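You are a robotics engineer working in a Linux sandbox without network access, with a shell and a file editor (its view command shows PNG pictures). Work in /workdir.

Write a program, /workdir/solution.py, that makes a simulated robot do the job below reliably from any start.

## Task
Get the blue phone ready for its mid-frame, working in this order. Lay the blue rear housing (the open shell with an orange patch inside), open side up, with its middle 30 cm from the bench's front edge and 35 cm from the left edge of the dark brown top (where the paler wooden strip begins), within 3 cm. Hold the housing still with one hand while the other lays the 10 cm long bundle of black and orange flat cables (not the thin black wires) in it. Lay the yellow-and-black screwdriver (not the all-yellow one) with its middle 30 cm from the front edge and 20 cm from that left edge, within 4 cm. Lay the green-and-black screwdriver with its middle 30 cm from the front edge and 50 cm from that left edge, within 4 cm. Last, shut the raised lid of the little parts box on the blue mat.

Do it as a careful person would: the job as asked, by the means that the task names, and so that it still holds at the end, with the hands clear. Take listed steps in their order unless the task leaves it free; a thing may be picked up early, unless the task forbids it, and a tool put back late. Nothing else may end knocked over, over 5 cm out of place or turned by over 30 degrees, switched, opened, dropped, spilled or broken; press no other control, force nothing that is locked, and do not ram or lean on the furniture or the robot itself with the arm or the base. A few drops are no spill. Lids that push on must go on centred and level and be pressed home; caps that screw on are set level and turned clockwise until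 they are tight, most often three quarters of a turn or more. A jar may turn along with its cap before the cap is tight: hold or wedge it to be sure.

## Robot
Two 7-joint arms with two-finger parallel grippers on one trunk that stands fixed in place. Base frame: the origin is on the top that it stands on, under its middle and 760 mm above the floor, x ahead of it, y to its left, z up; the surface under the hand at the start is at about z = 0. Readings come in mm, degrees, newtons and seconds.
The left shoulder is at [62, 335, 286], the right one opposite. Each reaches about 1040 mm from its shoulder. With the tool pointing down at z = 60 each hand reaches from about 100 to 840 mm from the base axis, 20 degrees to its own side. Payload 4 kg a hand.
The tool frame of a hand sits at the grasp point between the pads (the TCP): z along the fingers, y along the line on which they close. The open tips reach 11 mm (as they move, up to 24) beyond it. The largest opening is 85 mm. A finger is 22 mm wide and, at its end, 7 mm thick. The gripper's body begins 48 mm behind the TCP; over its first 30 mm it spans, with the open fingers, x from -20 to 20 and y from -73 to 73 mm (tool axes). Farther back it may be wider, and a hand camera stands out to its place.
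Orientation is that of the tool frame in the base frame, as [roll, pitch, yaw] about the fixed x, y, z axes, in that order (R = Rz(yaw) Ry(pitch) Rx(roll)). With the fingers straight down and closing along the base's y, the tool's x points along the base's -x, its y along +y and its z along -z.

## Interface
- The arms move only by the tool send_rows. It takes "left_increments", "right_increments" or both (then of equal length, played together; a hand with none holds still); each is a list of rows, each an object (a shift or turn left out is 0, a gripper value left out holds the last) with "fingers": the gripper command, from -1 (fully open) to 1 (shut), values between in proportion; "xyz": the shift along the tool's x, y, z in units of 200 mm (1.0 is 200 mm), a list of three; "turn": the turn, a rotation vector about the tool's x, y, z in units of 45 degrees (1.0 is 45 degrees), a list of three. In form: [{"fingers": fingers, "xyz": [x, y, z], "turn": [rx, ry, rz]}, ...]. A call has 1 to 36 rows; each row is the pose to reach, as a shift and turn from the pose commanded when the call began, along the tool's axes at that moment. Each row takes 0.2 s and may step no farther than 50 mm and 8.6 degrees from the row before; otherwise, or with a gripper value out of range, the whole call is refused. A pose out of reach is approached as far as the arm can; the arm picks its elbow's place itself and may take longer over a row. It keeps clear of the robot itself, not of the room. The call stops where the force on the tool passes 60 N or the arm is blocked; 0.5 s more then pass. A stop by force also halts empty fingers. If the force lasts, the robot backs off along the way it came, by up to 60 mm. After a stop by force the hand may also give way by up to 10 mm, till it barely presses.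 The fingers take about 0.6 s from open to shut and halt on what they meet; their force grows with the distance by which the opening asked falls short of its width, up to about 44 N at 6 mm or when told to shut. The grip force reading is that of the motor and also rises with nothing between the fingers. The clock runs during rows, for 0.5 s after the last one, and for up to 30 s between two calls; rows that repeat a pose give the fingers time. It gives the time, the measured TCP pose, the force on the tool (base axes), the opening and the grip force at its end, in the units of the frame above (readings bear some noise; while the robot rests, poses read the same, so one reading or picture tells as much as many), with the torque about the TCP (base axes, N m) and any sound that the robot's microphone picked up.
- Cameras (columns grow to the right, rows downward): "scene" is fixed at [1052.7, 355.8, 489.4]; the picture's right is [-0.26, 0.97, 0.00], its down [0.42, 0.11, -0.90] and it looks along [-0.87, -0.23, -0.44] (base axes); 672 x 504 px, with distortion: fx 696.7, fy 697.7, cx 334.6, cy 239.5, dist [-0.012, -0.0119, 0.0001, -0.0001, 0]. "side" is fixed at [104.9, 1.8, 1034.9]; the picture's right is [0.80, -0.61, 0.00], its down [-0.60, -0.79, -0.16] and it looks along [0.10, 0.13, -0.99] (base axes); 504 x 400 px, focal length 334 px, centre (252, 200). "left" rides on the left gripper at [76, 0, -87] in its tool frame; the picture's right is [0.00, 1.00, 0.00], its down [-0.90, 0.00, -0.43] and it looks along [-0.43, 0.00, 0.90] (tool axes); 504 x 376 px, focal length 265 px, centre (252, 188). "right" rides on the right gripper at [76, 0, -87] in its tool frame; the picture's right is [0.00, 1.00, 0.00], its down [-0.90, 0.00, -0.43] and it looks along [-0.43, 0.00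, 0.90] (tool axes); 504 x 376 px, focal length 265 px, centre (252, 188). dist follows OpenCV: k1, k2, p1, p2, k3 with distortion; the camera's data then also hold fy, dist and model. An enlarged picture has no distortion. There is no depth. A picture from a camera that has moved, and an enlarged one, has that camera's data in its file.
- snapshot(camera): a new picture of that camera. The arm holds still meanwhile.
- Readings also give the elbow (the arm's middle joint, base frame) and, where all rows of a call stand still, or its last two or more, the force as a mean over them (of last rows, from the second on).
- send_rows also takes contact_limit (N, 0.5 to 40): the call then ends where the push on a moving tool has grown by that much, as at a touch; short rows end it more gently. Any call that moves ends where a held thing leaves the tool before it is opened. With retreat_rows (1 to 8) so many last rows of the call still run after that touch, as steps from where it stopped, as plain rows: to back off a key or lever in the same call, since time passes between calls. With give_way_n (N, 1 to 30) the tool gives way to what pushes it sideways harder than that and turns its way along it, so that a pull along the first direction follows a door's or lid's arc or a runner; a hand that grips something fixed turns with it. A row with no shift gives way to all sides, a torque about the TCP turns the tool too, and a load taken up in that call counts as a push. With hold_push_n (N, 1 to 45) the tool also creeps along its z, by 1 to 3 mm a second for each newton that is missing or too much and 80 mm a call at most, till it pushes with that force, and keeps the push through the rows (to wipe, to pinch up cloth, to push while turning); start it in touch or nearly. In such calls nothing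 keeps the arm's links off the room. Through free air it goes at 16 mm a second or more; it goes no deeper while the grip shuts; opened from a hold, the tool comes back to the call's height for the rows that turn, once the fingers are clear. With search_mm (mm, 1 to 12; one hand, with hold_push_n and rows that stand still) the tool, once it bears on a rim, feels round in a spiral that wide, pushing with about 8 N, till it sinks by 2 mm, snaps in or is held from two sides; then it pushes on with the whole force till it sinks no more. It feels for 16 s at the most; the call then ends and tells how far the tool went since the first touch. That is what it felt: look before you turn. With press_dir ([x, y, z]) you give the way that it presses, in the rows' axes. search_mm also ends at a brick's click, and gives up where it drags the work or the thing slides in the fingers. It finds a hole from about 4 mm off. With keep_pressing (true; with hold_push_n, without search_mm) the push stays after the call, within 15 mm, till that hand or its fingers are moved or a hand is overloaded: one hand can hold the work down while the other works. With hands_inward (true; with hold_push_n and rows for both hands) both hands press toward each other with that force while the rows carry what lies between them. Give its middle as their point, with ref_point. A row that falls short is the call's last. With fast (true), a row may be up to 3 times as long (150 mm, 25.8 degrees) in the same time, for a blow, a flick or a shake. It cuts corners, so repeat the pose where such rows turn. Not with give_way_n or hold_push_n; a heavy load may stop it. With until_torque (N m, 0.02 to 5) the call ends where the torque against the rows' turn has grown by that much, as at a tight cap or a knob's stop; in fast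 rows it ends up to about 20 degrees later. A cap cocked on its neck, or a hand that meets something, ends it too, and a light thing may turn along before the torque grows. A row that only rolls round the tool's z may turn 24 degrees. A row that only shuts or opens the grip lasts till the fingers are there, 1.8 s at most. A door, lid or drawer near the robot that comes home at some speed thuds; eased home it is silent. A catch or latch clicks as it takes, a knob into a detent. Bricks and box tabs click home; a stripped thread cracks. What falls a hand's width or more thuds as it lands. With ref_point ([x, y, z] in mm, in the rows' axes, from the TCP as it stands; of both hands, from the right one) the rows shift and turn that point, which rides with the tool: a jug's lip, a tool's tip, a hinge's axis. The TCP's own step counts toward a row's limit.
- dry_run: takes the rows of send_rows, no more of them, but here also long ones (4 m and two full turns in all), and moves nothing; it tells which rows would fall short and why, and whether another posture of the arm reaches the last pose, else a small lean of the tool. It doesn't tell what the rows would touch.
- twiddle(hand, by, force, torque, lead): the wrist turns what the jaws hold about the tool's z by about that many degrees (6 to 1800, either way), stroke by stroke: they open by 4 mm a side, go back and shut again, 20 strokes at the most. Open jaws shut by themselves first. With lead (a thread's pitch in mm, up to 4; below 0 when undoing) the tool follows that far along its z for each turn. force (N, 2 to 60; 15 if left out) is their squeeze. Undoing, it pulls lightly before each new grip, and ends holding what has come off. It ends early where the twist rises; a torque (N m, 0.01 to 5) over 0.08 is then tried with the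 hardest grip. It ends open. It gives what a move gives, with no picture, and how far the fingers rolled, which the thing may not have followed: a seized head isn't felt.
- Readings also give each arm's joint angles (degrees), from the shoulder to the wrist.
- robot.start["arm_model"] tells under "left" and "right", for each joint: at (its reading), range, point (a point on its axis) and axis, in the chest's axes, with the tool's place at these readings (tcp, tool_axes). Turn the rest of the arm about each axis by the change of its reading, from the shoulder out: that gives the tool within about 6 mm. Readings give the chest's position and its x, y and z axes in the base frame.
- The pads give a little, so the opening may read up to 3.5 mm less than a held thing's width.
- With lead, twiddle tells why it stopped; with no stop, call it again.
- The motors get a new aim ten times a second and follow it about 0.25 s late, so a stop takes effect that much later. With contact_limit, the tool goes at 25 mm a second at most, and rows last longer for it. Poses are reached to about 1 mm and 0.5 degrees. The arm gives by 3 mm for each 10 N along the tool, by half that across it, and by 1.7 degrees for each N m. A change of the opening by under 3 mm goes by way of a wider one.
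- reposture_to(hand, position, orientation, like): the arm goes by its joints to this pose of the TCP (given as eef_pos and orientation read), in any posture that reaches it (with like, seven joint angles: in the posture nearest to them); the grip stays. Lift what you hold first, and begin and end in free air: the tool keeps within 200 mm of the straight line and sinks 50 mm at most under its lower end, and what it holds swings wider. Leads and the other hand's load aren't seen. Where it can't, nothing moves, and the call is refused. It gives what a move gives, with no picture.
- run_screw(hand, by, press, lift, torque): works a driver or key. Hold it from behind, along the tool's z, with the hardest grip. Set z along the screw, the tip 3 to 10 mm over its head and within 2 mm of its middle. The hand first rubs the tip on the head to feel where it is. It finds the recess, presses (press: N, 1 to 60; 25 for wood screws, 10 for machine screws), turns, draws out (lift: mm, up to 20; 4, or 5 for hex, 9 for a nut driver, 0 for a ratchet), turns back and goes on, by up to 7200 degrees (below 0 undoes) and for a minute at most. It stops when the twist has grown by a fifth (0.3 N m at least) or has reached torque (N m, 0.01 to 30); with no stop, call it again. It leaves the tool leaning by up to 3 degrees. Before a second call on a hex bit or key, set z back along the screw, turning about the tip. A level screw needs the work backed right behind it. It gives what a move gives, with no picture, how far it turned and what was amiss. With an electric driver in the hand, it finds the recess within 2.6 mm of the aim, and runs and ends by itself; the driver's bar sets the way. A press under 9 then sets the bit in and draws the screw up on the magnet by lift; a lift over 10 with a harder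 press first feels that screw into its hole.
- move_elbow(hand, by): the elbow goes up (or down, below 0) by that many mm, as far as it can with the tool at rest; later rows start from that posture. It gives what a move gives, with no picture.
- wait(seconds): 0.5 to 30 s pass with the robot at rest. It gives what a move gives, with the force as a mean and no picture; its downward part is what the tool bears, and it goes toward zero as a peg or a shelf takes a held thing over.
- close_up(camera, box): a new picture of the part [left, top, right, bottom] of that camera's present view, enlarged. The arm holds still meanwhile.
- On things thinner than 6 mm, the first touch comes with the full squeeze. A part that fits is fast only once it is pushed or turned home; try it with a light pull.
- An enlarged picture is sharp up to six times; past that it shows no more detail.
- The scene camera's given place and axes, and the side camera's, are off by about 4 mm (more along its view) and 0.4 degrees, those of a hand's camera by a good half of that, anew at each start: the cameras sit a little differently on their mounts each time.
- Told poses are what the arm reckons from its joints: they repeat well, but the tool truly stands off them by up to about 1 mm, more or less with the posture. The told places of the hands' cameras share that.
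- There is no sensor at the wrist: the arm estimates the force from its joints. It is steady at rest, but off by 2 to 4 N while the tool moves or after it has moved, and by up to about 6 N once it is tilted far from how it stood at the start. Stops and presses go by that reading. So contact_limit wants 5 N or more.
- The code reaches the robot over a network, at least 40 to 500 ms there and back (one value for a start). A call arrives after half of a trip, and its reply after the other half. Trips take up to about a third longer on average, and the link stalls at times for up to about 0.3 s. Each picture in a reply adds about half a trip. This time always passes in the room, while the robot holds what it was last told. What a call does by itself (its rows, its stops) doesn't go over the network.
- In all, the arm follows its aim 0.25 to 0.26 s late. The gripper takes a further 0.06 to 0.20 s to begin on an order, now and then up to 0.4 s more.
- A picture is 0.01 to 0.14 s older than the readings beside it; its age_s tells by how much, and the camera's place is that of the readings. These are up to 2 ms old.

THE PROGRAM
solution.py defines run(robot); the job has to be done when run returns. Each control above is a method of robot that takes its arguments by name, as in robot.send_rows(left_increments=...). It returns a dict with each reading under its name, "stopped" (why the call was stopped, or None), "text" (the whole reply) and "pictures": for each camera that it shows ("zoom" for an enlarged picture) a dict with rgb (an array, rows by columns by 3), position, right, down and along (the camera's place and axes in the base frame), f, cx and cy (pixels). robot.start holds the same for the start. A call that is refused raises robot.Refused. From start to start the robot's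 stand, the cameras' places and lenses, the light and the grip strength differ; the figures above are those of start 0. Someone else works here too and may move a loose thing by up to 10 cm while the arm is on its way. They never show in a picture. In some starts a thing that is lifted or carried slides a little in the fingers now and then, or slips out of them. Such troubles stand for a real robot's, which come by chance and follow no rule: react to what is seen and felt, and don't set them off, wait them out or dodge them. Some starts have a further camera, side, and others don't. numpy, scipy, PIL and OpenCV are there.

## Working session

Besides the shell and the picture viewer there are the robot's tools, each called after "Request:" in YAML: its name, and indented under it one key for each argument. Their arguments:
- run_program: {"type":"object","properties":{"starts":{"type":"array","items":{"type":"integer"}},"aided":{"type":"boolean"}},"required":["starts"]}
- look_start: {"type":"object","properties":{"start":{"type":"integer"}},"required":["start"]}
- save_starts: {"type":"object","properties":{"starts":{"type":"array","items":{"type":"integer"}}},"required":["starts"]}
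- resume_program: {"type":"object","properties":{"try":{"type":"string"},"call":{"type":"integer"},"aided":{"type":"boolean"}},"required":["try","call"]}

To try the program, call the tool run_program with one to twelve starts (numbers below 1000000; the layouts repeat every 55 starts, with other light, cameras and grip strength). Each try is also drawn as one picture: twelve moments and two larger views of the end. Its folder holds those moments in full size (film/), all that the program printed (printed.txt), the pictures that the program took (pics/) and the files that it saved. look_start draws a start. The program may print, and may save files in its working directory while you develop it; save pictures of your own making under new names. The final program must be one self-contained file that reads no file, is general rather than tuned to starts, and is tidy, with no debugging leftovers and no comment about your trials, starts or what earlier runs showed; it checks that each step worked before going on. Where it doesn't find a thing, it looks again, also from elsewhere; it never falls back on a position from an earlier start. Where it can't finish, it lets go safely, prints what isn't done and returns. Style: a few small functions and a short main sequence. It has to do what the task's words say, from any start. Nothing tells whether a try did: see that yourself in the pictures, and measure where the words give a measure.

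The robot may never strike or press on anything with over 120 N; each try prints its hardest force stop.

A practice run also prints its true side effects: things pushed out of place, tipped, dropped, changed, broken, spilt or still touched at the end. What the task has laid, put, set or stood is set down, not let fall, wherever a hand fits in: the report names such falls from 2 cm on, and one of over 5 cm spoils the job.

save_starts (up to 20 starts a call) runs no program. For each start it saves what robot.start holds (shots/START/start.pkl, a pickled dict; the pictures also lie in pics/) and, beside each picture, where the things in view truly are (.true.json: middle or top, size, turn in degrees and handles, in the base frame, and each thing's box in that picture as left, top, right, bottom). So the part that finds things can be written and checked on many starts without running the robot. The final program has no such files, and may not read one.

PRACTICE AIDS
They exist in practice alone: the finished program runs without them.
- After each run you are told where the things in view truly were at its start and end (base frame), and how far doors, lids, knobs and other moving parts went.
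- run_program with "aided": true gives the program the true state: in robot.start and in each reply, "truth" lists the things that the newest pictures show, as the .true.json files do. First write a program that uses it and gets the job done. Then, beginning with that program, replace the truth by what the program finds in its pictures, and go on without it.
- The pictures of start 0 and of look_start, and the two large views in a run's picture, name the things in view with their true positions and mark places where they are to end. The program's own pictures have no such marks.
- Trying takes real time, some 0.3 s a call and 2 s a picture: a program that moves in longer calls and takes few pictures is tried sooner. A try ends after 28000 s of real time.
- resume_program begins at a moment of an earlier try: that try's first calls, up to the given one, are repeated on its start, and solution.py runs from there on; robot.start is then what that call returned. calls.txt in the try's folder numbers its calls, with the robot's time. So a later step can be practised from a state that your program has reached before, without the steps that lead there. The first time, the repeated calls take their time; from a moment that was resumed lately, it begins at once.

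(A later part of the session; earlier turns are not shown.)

View /workdir/v/s0_scene.png

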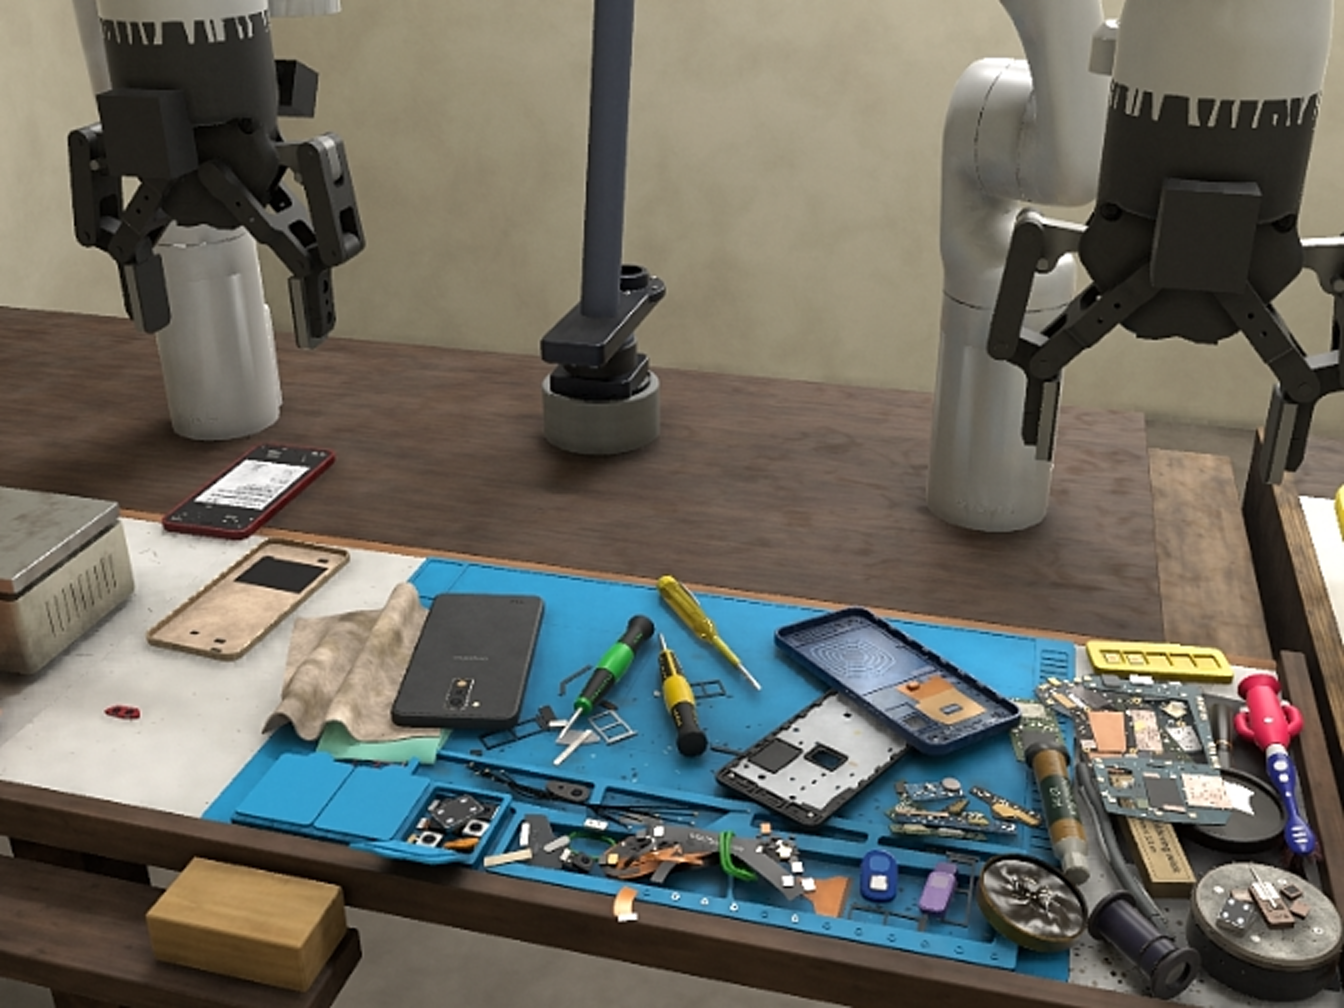

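View /workdir/v/s0_side.png

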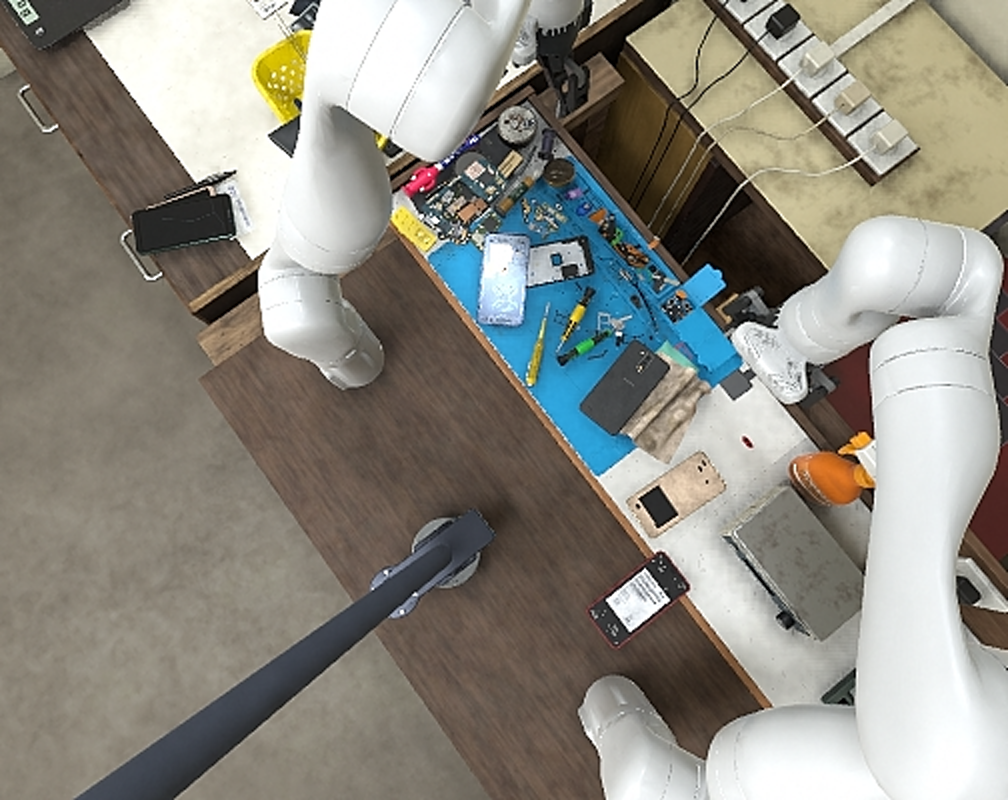

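View /workdir/v/s22_scene.png

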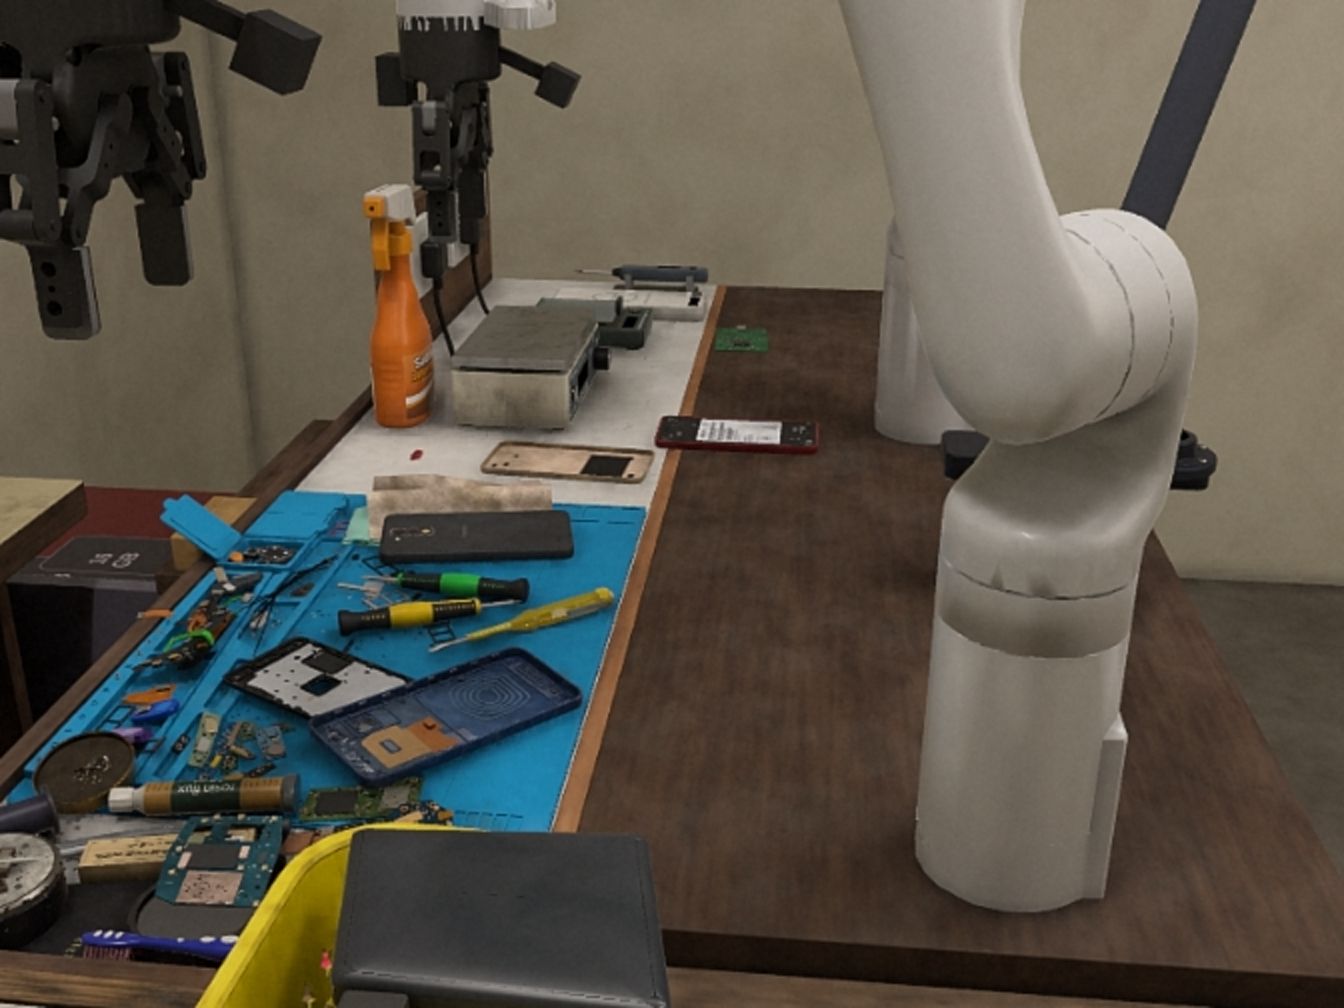

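View /workdir/v/s4_scene.png

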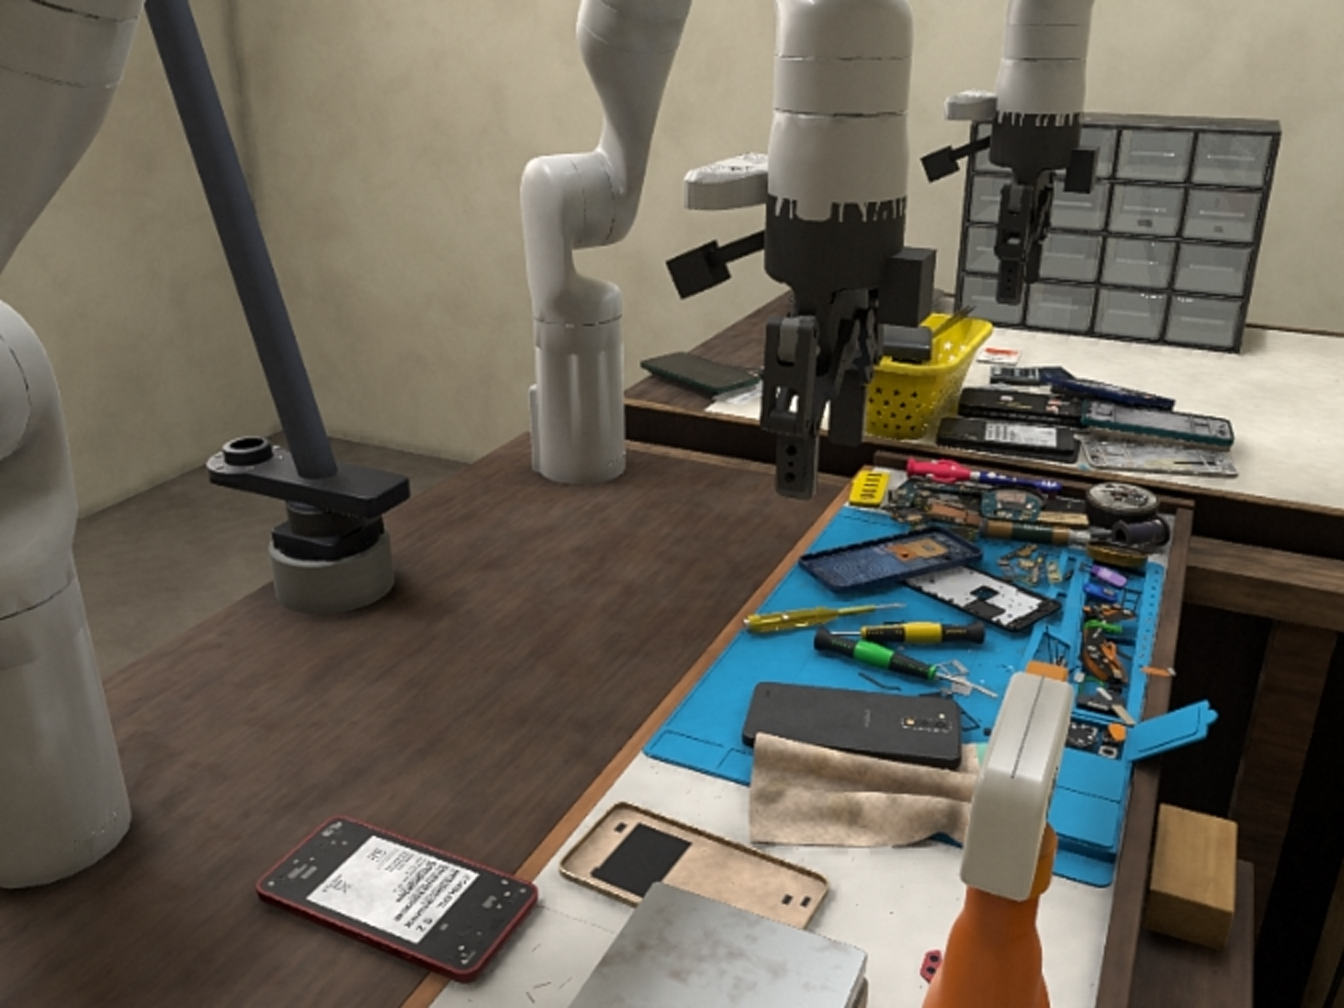

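```bash
cd /workdir; python3 -c "
import json,glob
T={}
for s in range(40):
  off={}
  for f in glob.glob(f'shots/{s}/pics/*.true.json'):
    th=json.load(open(f))['things']
    h=[t for t in th if t['name']=='repair bench']
    for t in th: T.setdefault(t['name'],[]).append((s,t))
for n,l in T.items():
    s,t=l[0]; t=dict(t); t.pop('box',0); t.pop('name'); print(n,len(l),s,t)
"
cat > dev/base.py <<'E'
import numpy as np, cv2, pickle
from scipy.spatial.transform import Rotation as Rot

def down(yaw, lean=0.0):
    """fingers down; yaw=0: camera on the robot's side, closing along y; lean>0 tips the fingers forward"""
    return (Rot.from_euler('z', yaw, degrees=True) * Rot.from_euler('y', -lean, degrees=True) * Rot.from_euler('xyz', [180, 0, 180], degrees=True))

class Arm:
    def __init__(s, robot, side):
        s.r, s.side = robot, side
        st = robot.start
        s.p = np.array(st[side + '_eef_pos'], float)
        s.R = Rot.from_euler('xyz', st[side + '_orientation'], degrees=True)
        s.g = -1.0
    def rows(s, p, R, g, step=40, turn=7.5):
        d = s.R.inv().apply(np.array(p, float) - s.p); w = (s.R.inv() * R).as_rotvec(degrees=True)
        n = max(1, int(np.ceil(max(np.linalg.norm(d) / step, np.linalg.norm(w) / turn))))
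        return [dict(fingers=g, xyz=list(d * k / n / 200), turn=list(w * k / n / 45)) for k in range(1, n + 1)]
    def move(s, p=None, R=None, g=None, step=40, **kw):
        p = s.p if p is None else np.array(p, float); R = s.R if R is None else R; g = s.g if g is None else g
        rows = s.rows(p, R, g, step)
        out = s.r.send_rows(**{s.side + '_increments': rows[:36]}, **kw)
        s.g = g
        s.p = np.array(out[s.side + '_eef_pos'], float); s.R = Rot.from_euler('xyz', out[s.side + '_orientation'], degrees=True)
        print(s.side, 'to', np.round(p, 1), 'at', s.p, out[s.side + '_orientation'], 'F', out[s.side + '_force'], 'w', out[s.side + '_gripper_width'], 'q', out[s.side + '_joint angles'], out['stopped'], list(out['pictures']))
        if len(rows) > 36 and not out['stopped']: return s.move(p, R, g, step, **kw)
        return out
    def cam_at(s, c, yaw, pitch=0):
        R = down(yaw, -25.4 + pitch)
        return s.move(np.array(c, float) - R.apply([76, 0, -87]), R)
E
cat > dev/e1.py <<'E'
def run(robot):
    L, R = Arm(robot, 'left'), Arm(robot, 'right')
    o = L.cam_at((400, 230, 330), 0)
    print(o['text'])
    o = robot.snapshot(camera='left'); print(o['text'])
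    o = robot.close_up(camera='left', box=[126, 60, 378, 248]); print(o['text']); print({k: (v.shape if k == 'rgb' else v) for k, v in o['pictures']['zoom'].items()})
    L.cam_at((326, 290, 230), 0)
    robot.close_up(camera='left', box=[126, 94, 378, 282])
    L.cam_at((518, 222, 200), 0)
    robot.close_up(camera='left', box=[168, 125, 336, 251])
    L.cam_at((470, 222, 200), 0, 15)
    robot.close_up(camera='left', box=[168, 125, 336, 251])
    L.cam_at((560, 85, 220), 0)
    robot.close_up(camera='left', box=[168, 125, 336, 251])
    L.cam_at((373, 143, 200), 0)
    robot.close_up(camera='left', box=[126, 94, 378, 282])
E
cat dev/base.py dev/e1.py > solution.py
```

```text
blue rear housing 160 0 {'centre': [326.0, 290.0, 10.0], 'size': [154.0, 75.0, 8.0], 'yaw': 48.0, 'tilt': 4, 'foot_top_z': [2.0, 18.0]}
repair bench 160 0 {'top': [194.0, -182.0, 0.0], 'size': [1265.0, 704.0], 'yaw': -90.0}
flex cable bundle 160 0 {'centre': [518.0, 222.0, 12.0], 'size': [104.0, 40.0, 8.0], 'yaw': 93.0, 'tilt': 11, 'foot_top_z': [1.0, 22.0]}
yellow precision screwdriver 160 0 {'centre': [371.0, 165.0, 10.0], 'size': [125.0, 18.0, 18.0], 'yaw': -156.0, 'tilt': 1, 'foot_top_z': [0.0, 20.0]}
green precision screwdriver 160 0 {'centre': [375.0, 121.0, 10.0], 'size': [125.0, 18.0, 18.0], 'yaw': -6.0, 'tilt': 1, 'foot_top_z': [0.0, 20.0]}
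left mat lid 160 0 {'centre': [569.0, 85.0, 29.0], 'handles': [[592.0, 85.0, 47.0]], 'moves': 'turns', 'axis': [0.0, 1.0, 0.0], 'pivot': [547.0, 107.0, 12.0], 'now': 142.0, 'shut_open': [0.0, 142.0]}
alcohol spray bottle trigger 72 0 {'centre': [510.0, -214.0, 180.0], 'handles': [[510.0, -208.0, 175.0]], 'moves': 'turns', 'axis': [-1.0, 0.0, 0.0], 'pivot': [510.0, -219.0, 203.0], 'now': -0.0, 'shut_open': [0.0, 20.0]}
earpiece speaker 172 0 {'centre': [516.0, 468.0, 33.0], 'size': [17.0, 12.0, 4.0], 'yaw': -19.0, 'tilt': 0, 'foot_top_z': [31.0, 35.0]}
small shield can 260 0 {'centre': [499.0, 473.0, 28.0], 'size': [8.0, 7.0, 3.0], 'yaw': -78.0, 'tilt': 0, 'foot_top_z': [27.0, 30.0]}
rusty vibration motor 88 0 {'centre': [496.0, 484.0, 30.0], 'size': [38.0, 12.0, 6.0], 'yaw': -163.0, 'tilt': 0, 'foot_top_z': [27.0, 33.0]}
syringe cap 48 0 {'centre': [478.0, 400.0, 12.0], 'size': [13.0, 13.0, 12.0], 'yaw': -90.0, 'tilt': 90, 'foot_top_z': [5.0, 18.0]}
burnt flux tin 20 0 {'centre': [509.0, 379.0, 12.0], 'size': [53.0, 52.0, 10.0], 'yaw': -90.0, 'tilt': 14, 'foot_top_z': [1.0, 24.0]}
solder wire spool 24 0 {'centre': [525.0, 430.0, 14.0], 'size': [44.0, 29.0, 28.0], 'yaw': -138.0, 'tilt': 0, 'foot_top_z': [0.0, 28.0]}
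flux syringe 72 1 {'centre': [529.0, 341.0, 12.0], 'size': [18.0, 24.0, 86.0], 'yaw': -88.0, 'tilt': 90, 'foot_top_z': [2.0, 21.0]}
teal main board 48 1 {'centre': [462.0, 390.0, 12.0], 'size': [141.0, 77.0, 2.0], 'yaw': 0.0, 'tilt': 3, 'foot_top_z': [8.0, 17.0]}
brown wick carton 64 1 {'centre': [535.0, 387.0, 7.0], 'size': [84.0, 22.0, 11.0], 'yaw': 14.0, 'tilt': 0, 'foot_top_z': [1.0, 12.0]}
grey toothbrush 32 1 {'centre': [548.0, 371.0, 5.0], 'size': [133.0, 13.0, 7.0], 'yaw': 18.0, 'tilt': 0, 'foot_top_z': [1.0, 8.0]}
copper-shielded board 24 1 {'centre': [457.0, 368.0, 6.0], 'size': [58.0, 35.0, 2.0], 'yaw': 10.0, 'tilt': 7, 'foot_top_z': [1.0, 12.0]}
beige rag 68 2 {'centre': [448.0, -76.0, 10.0], 'corners': [[524.0, -105.0, 6.0], [502.0, -3.0, 8.0], [363.0, -41.0, 3.0], [399.0, -153.0, 2.0]], 'top_z': 26.0, 'own_corners': [[363.0, -41.0, 3.0], [399.0, -153.0, 2.0], [524.0, -105.0, 6.0], [502.0, -3.0, 8.0]], 'lies_open': 0.73}
round speaker magnet 36 2 {'centre': [552.0, 435.0, 14.0], 'size': [67.0, 67.0, 26.0], 'yaw': -88.0, 'tilt': 0, 'foot_top_z': [1.0, 27.0]}
dark grey phone 56 2 {'centre': [420.0, -16.0, 9.0], 'size': [146.0, 75.0, 9.0], 'yaw': 13.0, 'tilt': 2, 'foot_top_z': [2.0, 16.0]}
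white phone frame 20 3 {'centre': [526.0, 617.0, 21.0], 'size': [148.0, 72.0, 6.0], 'yaw': 15.0, 'tilt': 0, 'foot_top_z': [18.0, 25.0]}
teal phone body 12 3 {'centre': [517.0, 687.0, 39.0], 'size': [156.0, 74.0, 8.0], 'yaw': 5.0, 'tilt': 2, 'foot_top_z': [31.0, 47.0]}
magnifying glass 28 4 {'centre': [471.0, 428.0, 6.0], 'size': [126.0, 62.0, 10.0], 'yaw': 177.0, 'tilt': 0, 'foot_top_z': [1.0, 12.0]}
green circuit board 12 4 {'centre': [443.0, 390.0, 6.0], 'size': [66.0, 35.0, 2.0], 'yaw': 20.0, 'tilt': 5, 'foot_top_z': [1.0, 10.0]}
pink and blue toothbrush 12 4 {'centre': [465.0, 457.0, 13.0], 'size': [155.0, 36.0, 19.0], 'yaw': 2.0, 'tilt': 19, 'foot_top_z': [-3.0, 29.0]}
black backing sheet 16 4 {'centre': [504.0, 412.0, 1.0], 'size': [239.0, 111.0, 1.0], 'yaw': 6.0, 'tilt': 0, 'foot_top_z': [0.0, 1.0]}
brown flex board 32 5 {'centre': [480.0, 312.0, 4.0], 'size': [44.0, 19.0, 2.0], 'yaw': 60.0, 'tilt': 2, 'foot_top_z': [2.0, 6.0]}
long blue charging board 20 5 {'centre': [499.0, 289.0, 5.0], 'size': [63.0, 10.0, 2.0], 'yaw': 95.0, 'tilt': 4, 'foot_top_z': [4.0, 7.0]}
grey SIM reader board 16 5 {'centre': [488.0, 288.0, 5.0], 'size': [22.0, 12.0, 2.0], 'yaw': -39.0, 'tilt': 21, 'foot_top_z': [2.0, 8.0]}
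tiny green sensor board 16 5 {'centre': [490.0, 298.0, 3.0], 'size': [21.0, 11.0, 2.0], 'yaw': 104.0, 'tilt': 0, 'foot_top_z': [2.0, 4.0]}
long green charging board 20 5 {'centre': [512.0, 281.0, 7.0], 'size': [50.0, 11.0, 2.0], 'yaw': 102.0, 'tilt': 23, 'foot_top_z': [2.0, 12.0]}
right mat lid 36 6 {'centre': [519.0, -6.0, 12.0], 'handles': [[490.0, -6.0, 12.0]], 'moves': 'turns', 'axis': [0.0, 1.0, 0.0], 'pivot': [547.0, 16.0, 12.0], 'now': -0.0, 'shut_open': [0.0, 142.0]}
green lens cloth 44 6 {'centre': [449.0, 14.0, 4.0], 'corners': [[484.0, -16.0, 3.0], [473.0, 53.0, 6.0], [420.0, 47.0, 3.0], [430.0, -27.0, 5.0]], 'top_z': 8.0, 'own_corners': [[420.0, 47.0, 3.0], [428.0, -22.0, 4.0], [430.0, -27.0, 5.0], [419.0, 42.0, 4.0]], 'lies_open': 0.56}
pink SIM tray 36 6 {'centre': [482.0, 21.0, 3.0], 'size': [29.0, 16.0, 2.0], 'yaw': -95.0, 'tilt': 0, 'foot_top_z': [2.0, 4.0]}
middle mat lid 28 6 {'centre': [519.0, 39.0, 12.0], 'handles': [[490.0, 39.0, 12.0]], 'moves': 'turns', 'axis': [0.0, 1.0, 0.0], 'pivot': [547.0, 61.0, 12.0], 'now': -0.0, 'shut_open': [0.0, 142.0]}
small rubber boot 8 6 {'centre': [456.0, 71.0, 3.0], 'size': [8.0, 6.0, 2.0], 'yaw': 93.0, 'tilt': 0, 'foot_top_z': [2.0, 4.0]}
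red camera cover 12 6 {'centre': [471.0, -150.0, 1.0], 'size': [25.0, 9.0, 2.0], 'yaw': -90.0, 'tilt': 0, 'foot_top_z': [0.0, 2.0]}
large camera module 8 6 {'centre': [505.0, 74.0, 4.0], 'size': [18.0, 12.0, 5.0], 'yaw': -95.0, 'tilt': 0, 'foot_top_z': [2.0, 7.0]}
long black SIM tray 20 11 {'centre': [482.0, 34.0, 3.0], 'size': [39.0, 17.0, 2.0], 'yaw': -45.0, 'tilt': 0, 'foot_top_z': [2.0, 4.0]}
black sensor piece 20 11 {'centre': [460.0, 48.0, 3.0], 'size': [18.0, 7.0, 2.0], 'yaw': 36.0, 'tilt': 0, 'foot_top_z': [2.0, 4.0]}
small steel clip 16 11 {'centre': [469.0, 57.0, 4.0], 'size': [13.0, 6.0, 2.0], 'yaw': 133.0, 'tilt': 12, 'foot_top_z': [2.0, 6.0]}
thin grey flex strip 16 11 {'centre': [420.0, 50.0, 3.0], 'size': [35.0, 9.0, 1.0], 'yaw': -16.0, 'tilt': 0, 'foot_top_z': [2.0, 3.0]}
microphone piece 4 13 {'centre': [492.0, 80.0, 3.0], 'size': [12.0, 5.0, 2.0], 'yaw': 68.0, 'tilt': 0, 'foot_top_z': [2.0, 4.0]}
shield plate 4 13 {'centre': [526.0, 72.0, 3.0], 'size': [27.0, 16.0, 1.0], 'yaw': 107.0, 'tilt': 0, 'foot_top_z': [2.0, 3.0]}
short blue charging board 12 14 {'centre': [474.0, 276.0, 4.0], 'size': [32.0, 15.0, 2.0], 'yaw': 121.0, 'tilt': 5, 'foot_top_z': [2.0, 7.0]}
green antenna board 12 14 {'centre': [485.0, 263.0, 3.0], 'size': [39.0, 25.0, 2.0], 'yaw': 6.0, 'tilt': 0, 'foot_top_z': [2.0, 4.0]}
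card reader board 4 15 {'centre': [429.0, 404.0, 4.0], 'size': [49.0, 35.0, 2.0], 'yaw': 20.0, 'tilt': 5, 'foot_top_z': [1.0, 7.0]}
dark blue circuit board 4 15 {'centre': [421.0, 364.0, 4.0], 'size': [72.0, 60.0, 2.0], 'yaw': 49.0, 'tilt': 5, 'foot_top_z': [-1.0, 9.0]}
gold back cover 8 22 {'centre': [380.0, -195.0, 3.0], 'size': [146.0, 72.0, 6.0], 'yaw': -4.0, 'tilt': 0, 'foot_top_z': [0.0, 6.0]}
alcohol spray bottle 4 22 {'centre': [560.0, -295.0, 112.0], 'size': [99.0, 52.0, 225.0], 'yaw': -90.0, 'tilt': 0, 'foot_top_z': [0.0, 225.0]}
olive circuit board 4 32 {'centre': [404.0, 325.0, 4.0], 'size': [68.0, 38.0, 2.0], 'yaw': 18.0, 'tilt': 0, 'foot_top_z': [3.0, 5.0]}
black camera cover 4 35 {'centre': [525.0, 285.0, 5.0], 'size': [16.0, 7.0, 2.0], 'yaw': -90.0, 'tilt': 44, 'foot_top_z': [2.0, 8.0]}
black and silver mid-frame 4 35 {'centre': [449.0, 219.0, 5.0], 'size': [146.0, 69.0, 7.0], 'yaw': -26.0, 'tilt': 2, 'foot_top_z': [-1.0, 11.0]}
large ringer speaker 4 38 {'centre': [563.0, 34.0, 8.0], 'size': [24.0, 17.0, 3.0], 'yaw': -35.0, 'tilt': 0, 'foot_top_z': [7.0, 10.0]}
```

Request:
run_program:
  starts: [0]
  aided: true

```text
start 0: the program ran to its end; ended at 12 s after 13 calls; force stops 0; side effects: none; picture: runs/003_start0/film.png
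truly, at the start (base frame, mm): blue rear housing middle [326.0, 290.0, 10.0], turned 48.0 degrees; repair bench top [194.0, -182.0, 0.0], turned -90.0 degrees; flex cable bundle middle [518.0, 222.0, 12.0], turned 93.0 degrees; yellow precision screwdriver middle [371.0, 165.0, 10.0], turned -156.0 degrees; green precision screwdriver middle [375.0, 121.0, 10.0], turned -6.0 degrees; left mat lid middle [569.0, 85.0, 29.0], turned to 142.0 degrees (shut 0.0, open 142.0); alcohol spray bottle trigger middle [510.0, -214.0, 180.0], turned to -0.0 degrees (shut 0.0, open 20.0); earpiece speaker middle [516.0, 468.0, 33.0], turned -19.0 degrees; small shield can middle [499.0, 473.0, 28.0], turned -78.0 degrees; earpiece speaker middle [515.0, 470.0, 29.0], turned -29.0 degrees; rusty vibration motor middle [496.0, 484.0, 30.0], turned -163.0 degrees; syringe cap middle [478.0, 400.0, 12.0], turned -90.0 degrees; small shield can middle [489.0, 496.0, 28.0], turned -48.0 degrees; burnt flux tin middle [509.0, 379.0, 12.0], turned -90.0 degrees; small shield can middle [501.0, 499.0, 28.0], turned -24.0 degrees; solder wire spool middle [525.0, 430.0, 14.0], turned -138.0 degrees
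truly, at the end (base frame, mm): blue rear housing middle [326.0, 290.0, 10.0], turned 48.0 degrees; repair bench top [194.0, -182.0, 0.0], turned -90.0 degrees; flex cable bundle middle [518.0, 222.0, 12.0], turned 93.0 degrees; yellow precision screwdriver middle [371.0, 165.0, 10.0], turned -156.0 degrees; green precision screwdriver middle [375.0, 121.0, 10.0], turned -6.0 degrees; left mat lid middle [569.0, 85.0, 29.0], turned to 142.0 degrees (shut 0.0, open 142.0); orange flex tab middle [538.0, 97.0, 11.0], turned 113.0 degrees; metal bracket strip middle [540.0, 123.0, 9.0], turned 122.0 degrees; large camera module middle [534.0, 94.0, 4.0], turned -85.0 degrees; large camera module middle [534.0, 74.0, 4.0], turned -94.0 degrees; white side key middle [524.0, 144.0, 9.0], turned 134.0 degrees; grey loudspeaker module middle [522.0, 136.0, 7.0], turned 31.0 degrees; large camera module middle [519.0, 94.0, 4.0], turned -96.0 degrees; large ringer speaker middle [513.0, 84.0, 8.0], turned -35.0 degrees; large camera module middle [519.0, 74.0, 4.0], turned -87.0 degrees; small camera module middle [530.0, 157.0, 8.0], turned -93.0 degrees
truly, parts that move: left mat lid turns from 0 (shut) to 142 (open) degrees: 142 at the start, 142 to 142 on the way, 142 at the end; alcohol spray bottle trigger turns from 0 (shut) to 20 (open) degrees: -0 at the start, -0 to -0 on the way, -0 at the end
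left to [431.3 230.  218.8] at [430.8 229.7 219. ] [179.7, -25.2, -179.8] F [-1.0, 2.0, -1.1] w 85.0 q [38.5, 38.9, 47.5, 84.2, -23.9, 94.5, -168.1] None []
clock: 1.8
left_eef_pos: [430.8, 229.7, 219.0]
left_orientation: [179.7, -25.2, -179.8]
left_force: [-1.0, 2.0, -1.1]
left_ft_torque: [-0.12, 0.14, 0.27]
left_gripper_width: 85.0
left_gripper_force: 0.1
left_joint angles: [38.5, 38.9, 47.5, 84.2, -23.9, 94.5, -168.1]
left_elbow: [273.9, 169.1, 610.1]
right_eef_pos: [457.8, -45.9, 255.0]
right_orientation: [-179.9, 0.0, 179.9]
right_force: [0.0, -0.6, -0.9]
right_ft_torque: [-0.01, 0.04, 0.0]
right_gripper_width: 85.0
right_gripper_force: 0.0
right_joint angles: [25.3, 28.0, -16.2, 80.6, 7.9, 72.6, 137.8]
right_elbow: [240.0, -252.2, 657.9]
left joints allow a turn about the tool's z of: [360.0, -30.0]
chest position: [0.1, 0.1, 285.8]
chest axes: [[1.0, -0.0001, 0.0], [0.0001, 1.0, 0.0], [0.0, 0.0, 1.0]]
taken
2.00 times; it has an f, cx and cy of its own
{'position': array([398.7, 230.1, 330.9]), 'right': array([-0.0032,  1.    ,  0.0039]), 'down': array([1.    , 0.0032, 0.0035]), 'along': array([ 0.0035,  0.0039, -1.    ]), 'f': 530.8, 'cx': 252.0, 'cy': 256.0, 'age_s': 0.08, 'rgb': (376, 504, 3)}
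left to [357.3 290.  118.8] at [357.2 289.9 118.4] [-179.9, -25.7, -179.8] F [0.1, -1.0, 0.0] w 85.0 q [35.8, 39.8, 46.8, 107.9, -24.9, 72.3, -156.3] None []
left to [549.3 222.   88.8] at [548.8 221.7  89.1] [-179.9, -25.5, 179.8] F [-1.1, 1.7, 0.0] w 85.0 q [26.7, 61.3, 40.9, 61.8, -33.1, 94.1, -169.1] None []
left to [529.  222.  100.7] at [529.5 221.3 101.7] [-179.7, -10.3, 179.9] F [-0.3, 1.5, -2.0] w 85.0 q [36.0, 48.5, 44.5, 85.6, -33.9, 71.2, -164.2] None []
left to [591.3  85.  108.8] at [582.  103.7 106.4] [-180.0, -22.9, 179.7] F [-0.4, -0.2, 0.4] w 85.0 q [38.4, 77.1, 82.3, 42.8, -73.7, 117.2, -175.2] None []
left to [404.3 143.   88.8] at [573.  106.1 106.2] [-180.0, -22.8, 179.7] F [1.3, 1.3, -0.5] w 85.0 q [40.3, 76.7, 82.8, 47.1, -72.5, 116.5, -172.6] None []
```

```bash
cd /workdir; ls -R runs/003_start0 | head -60; cat runs/003_start0/calls.txt | cut -c1-200
```

```text
runs/003_start0:
calls.txt
film
film.png
pics
printed.txt
solution.py

runs/003_start0/film:
00_0s.png
01_0s.png
02_6s.png
03_6s.png
04_6s.png
05_6s.png
06_11s.png
07_11s.png
08_11s.png
09_11s.png
10_12s.png
11_12s.png

runs/003_start0/pics:
000_left.json
000_left.png
000_right.json
000_right.png
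000_scene.json
000_scene.png
000_side.json
000_side.png
002_left.json
002_left.png
003_zoom.json
003_zoom.png
005_zoom.json
005_zoom.png
008_zoom.json
008_zoom.png
010_zoom.json
010_zoom.png
012_zoom.json
012_zoom.png
015_zoom.json
015_zoom.png
1 1.8 s send_rows
2 2.0 s snapshot
3 2.2 s close_up
4 3.8 s send_rows
5 4.0 s close_up
6 6.1 s send_rows
7 6.2 s close_up
8 7.8 s send_rows
9 8.0 s close_up
10 10.3 s send_rows
11 10.5 s close_up
12 11.5 s send_rows
13 11.6 s close_up
```

View /workdir/runs/003_start0/film.png

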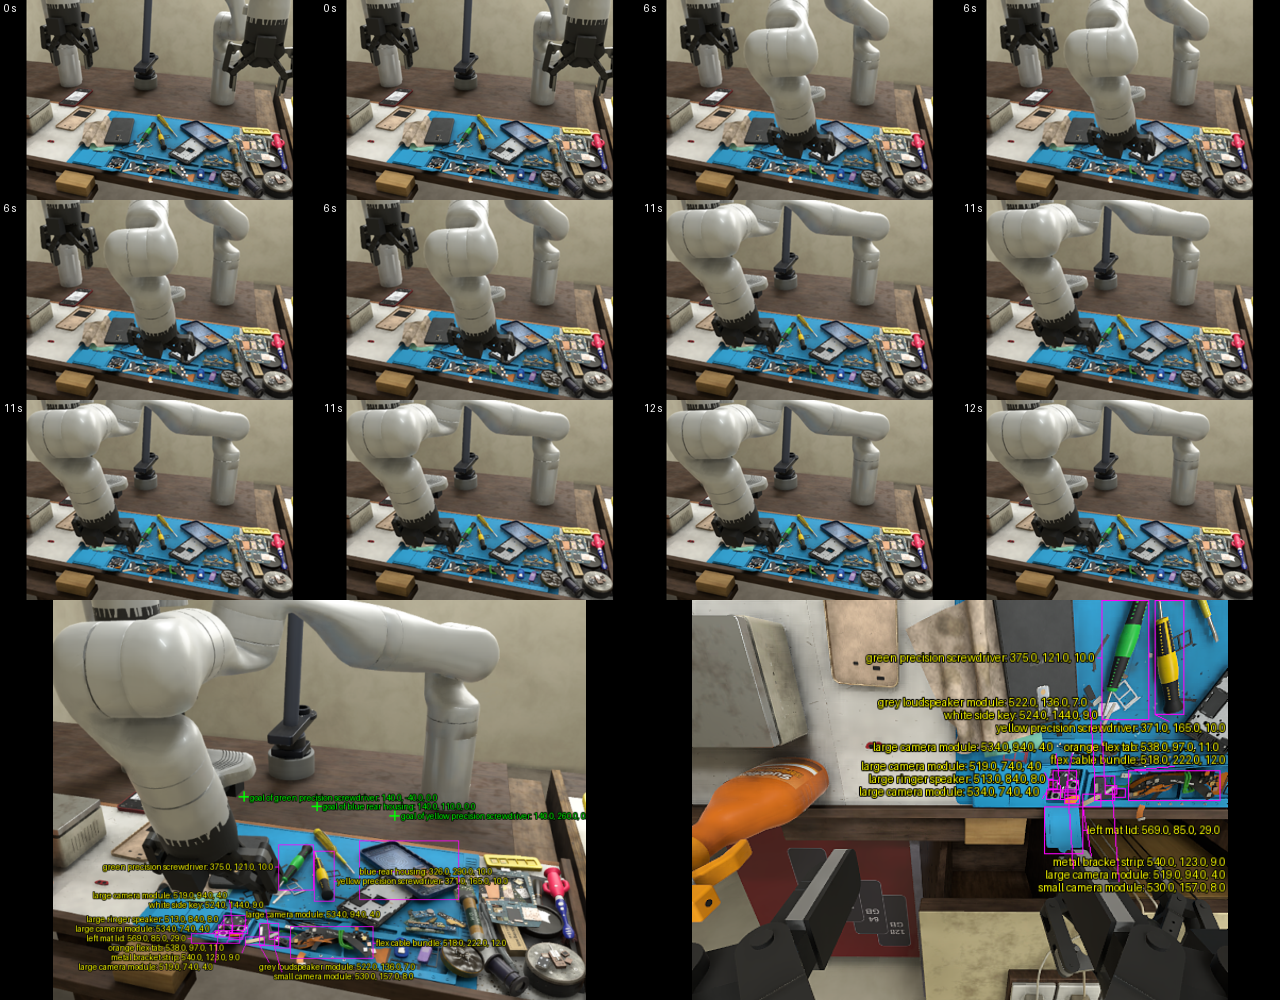

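```bash
cd /workdir; python3 -c "
import cv2,numpy as np
d='runs/003_start0/pics/'
im=[cv2.imread(d+n+'.png') for n in ['002_left','003_zoom','005_zoom','008_zoom','010_zoom','012_zoom']]
print([i.shape for i in im])
im=[cv2.resize(i,(756,564),interpolation=cv2.INTER_CUBIC) for i in im]
cv2.imwrite('v/a.png',np.vstack([np.hstack(im[:2]),np.hstack(im[2:4])]))
cv2.imwrite('v/b.png',np.hstack(im[4:]))
"
```

```text
[(376, 504, 3), (376, 504, 3), (376, 504, 3), (376, 504, 3), (376, 504, 3), (376, 504, 3)]
```

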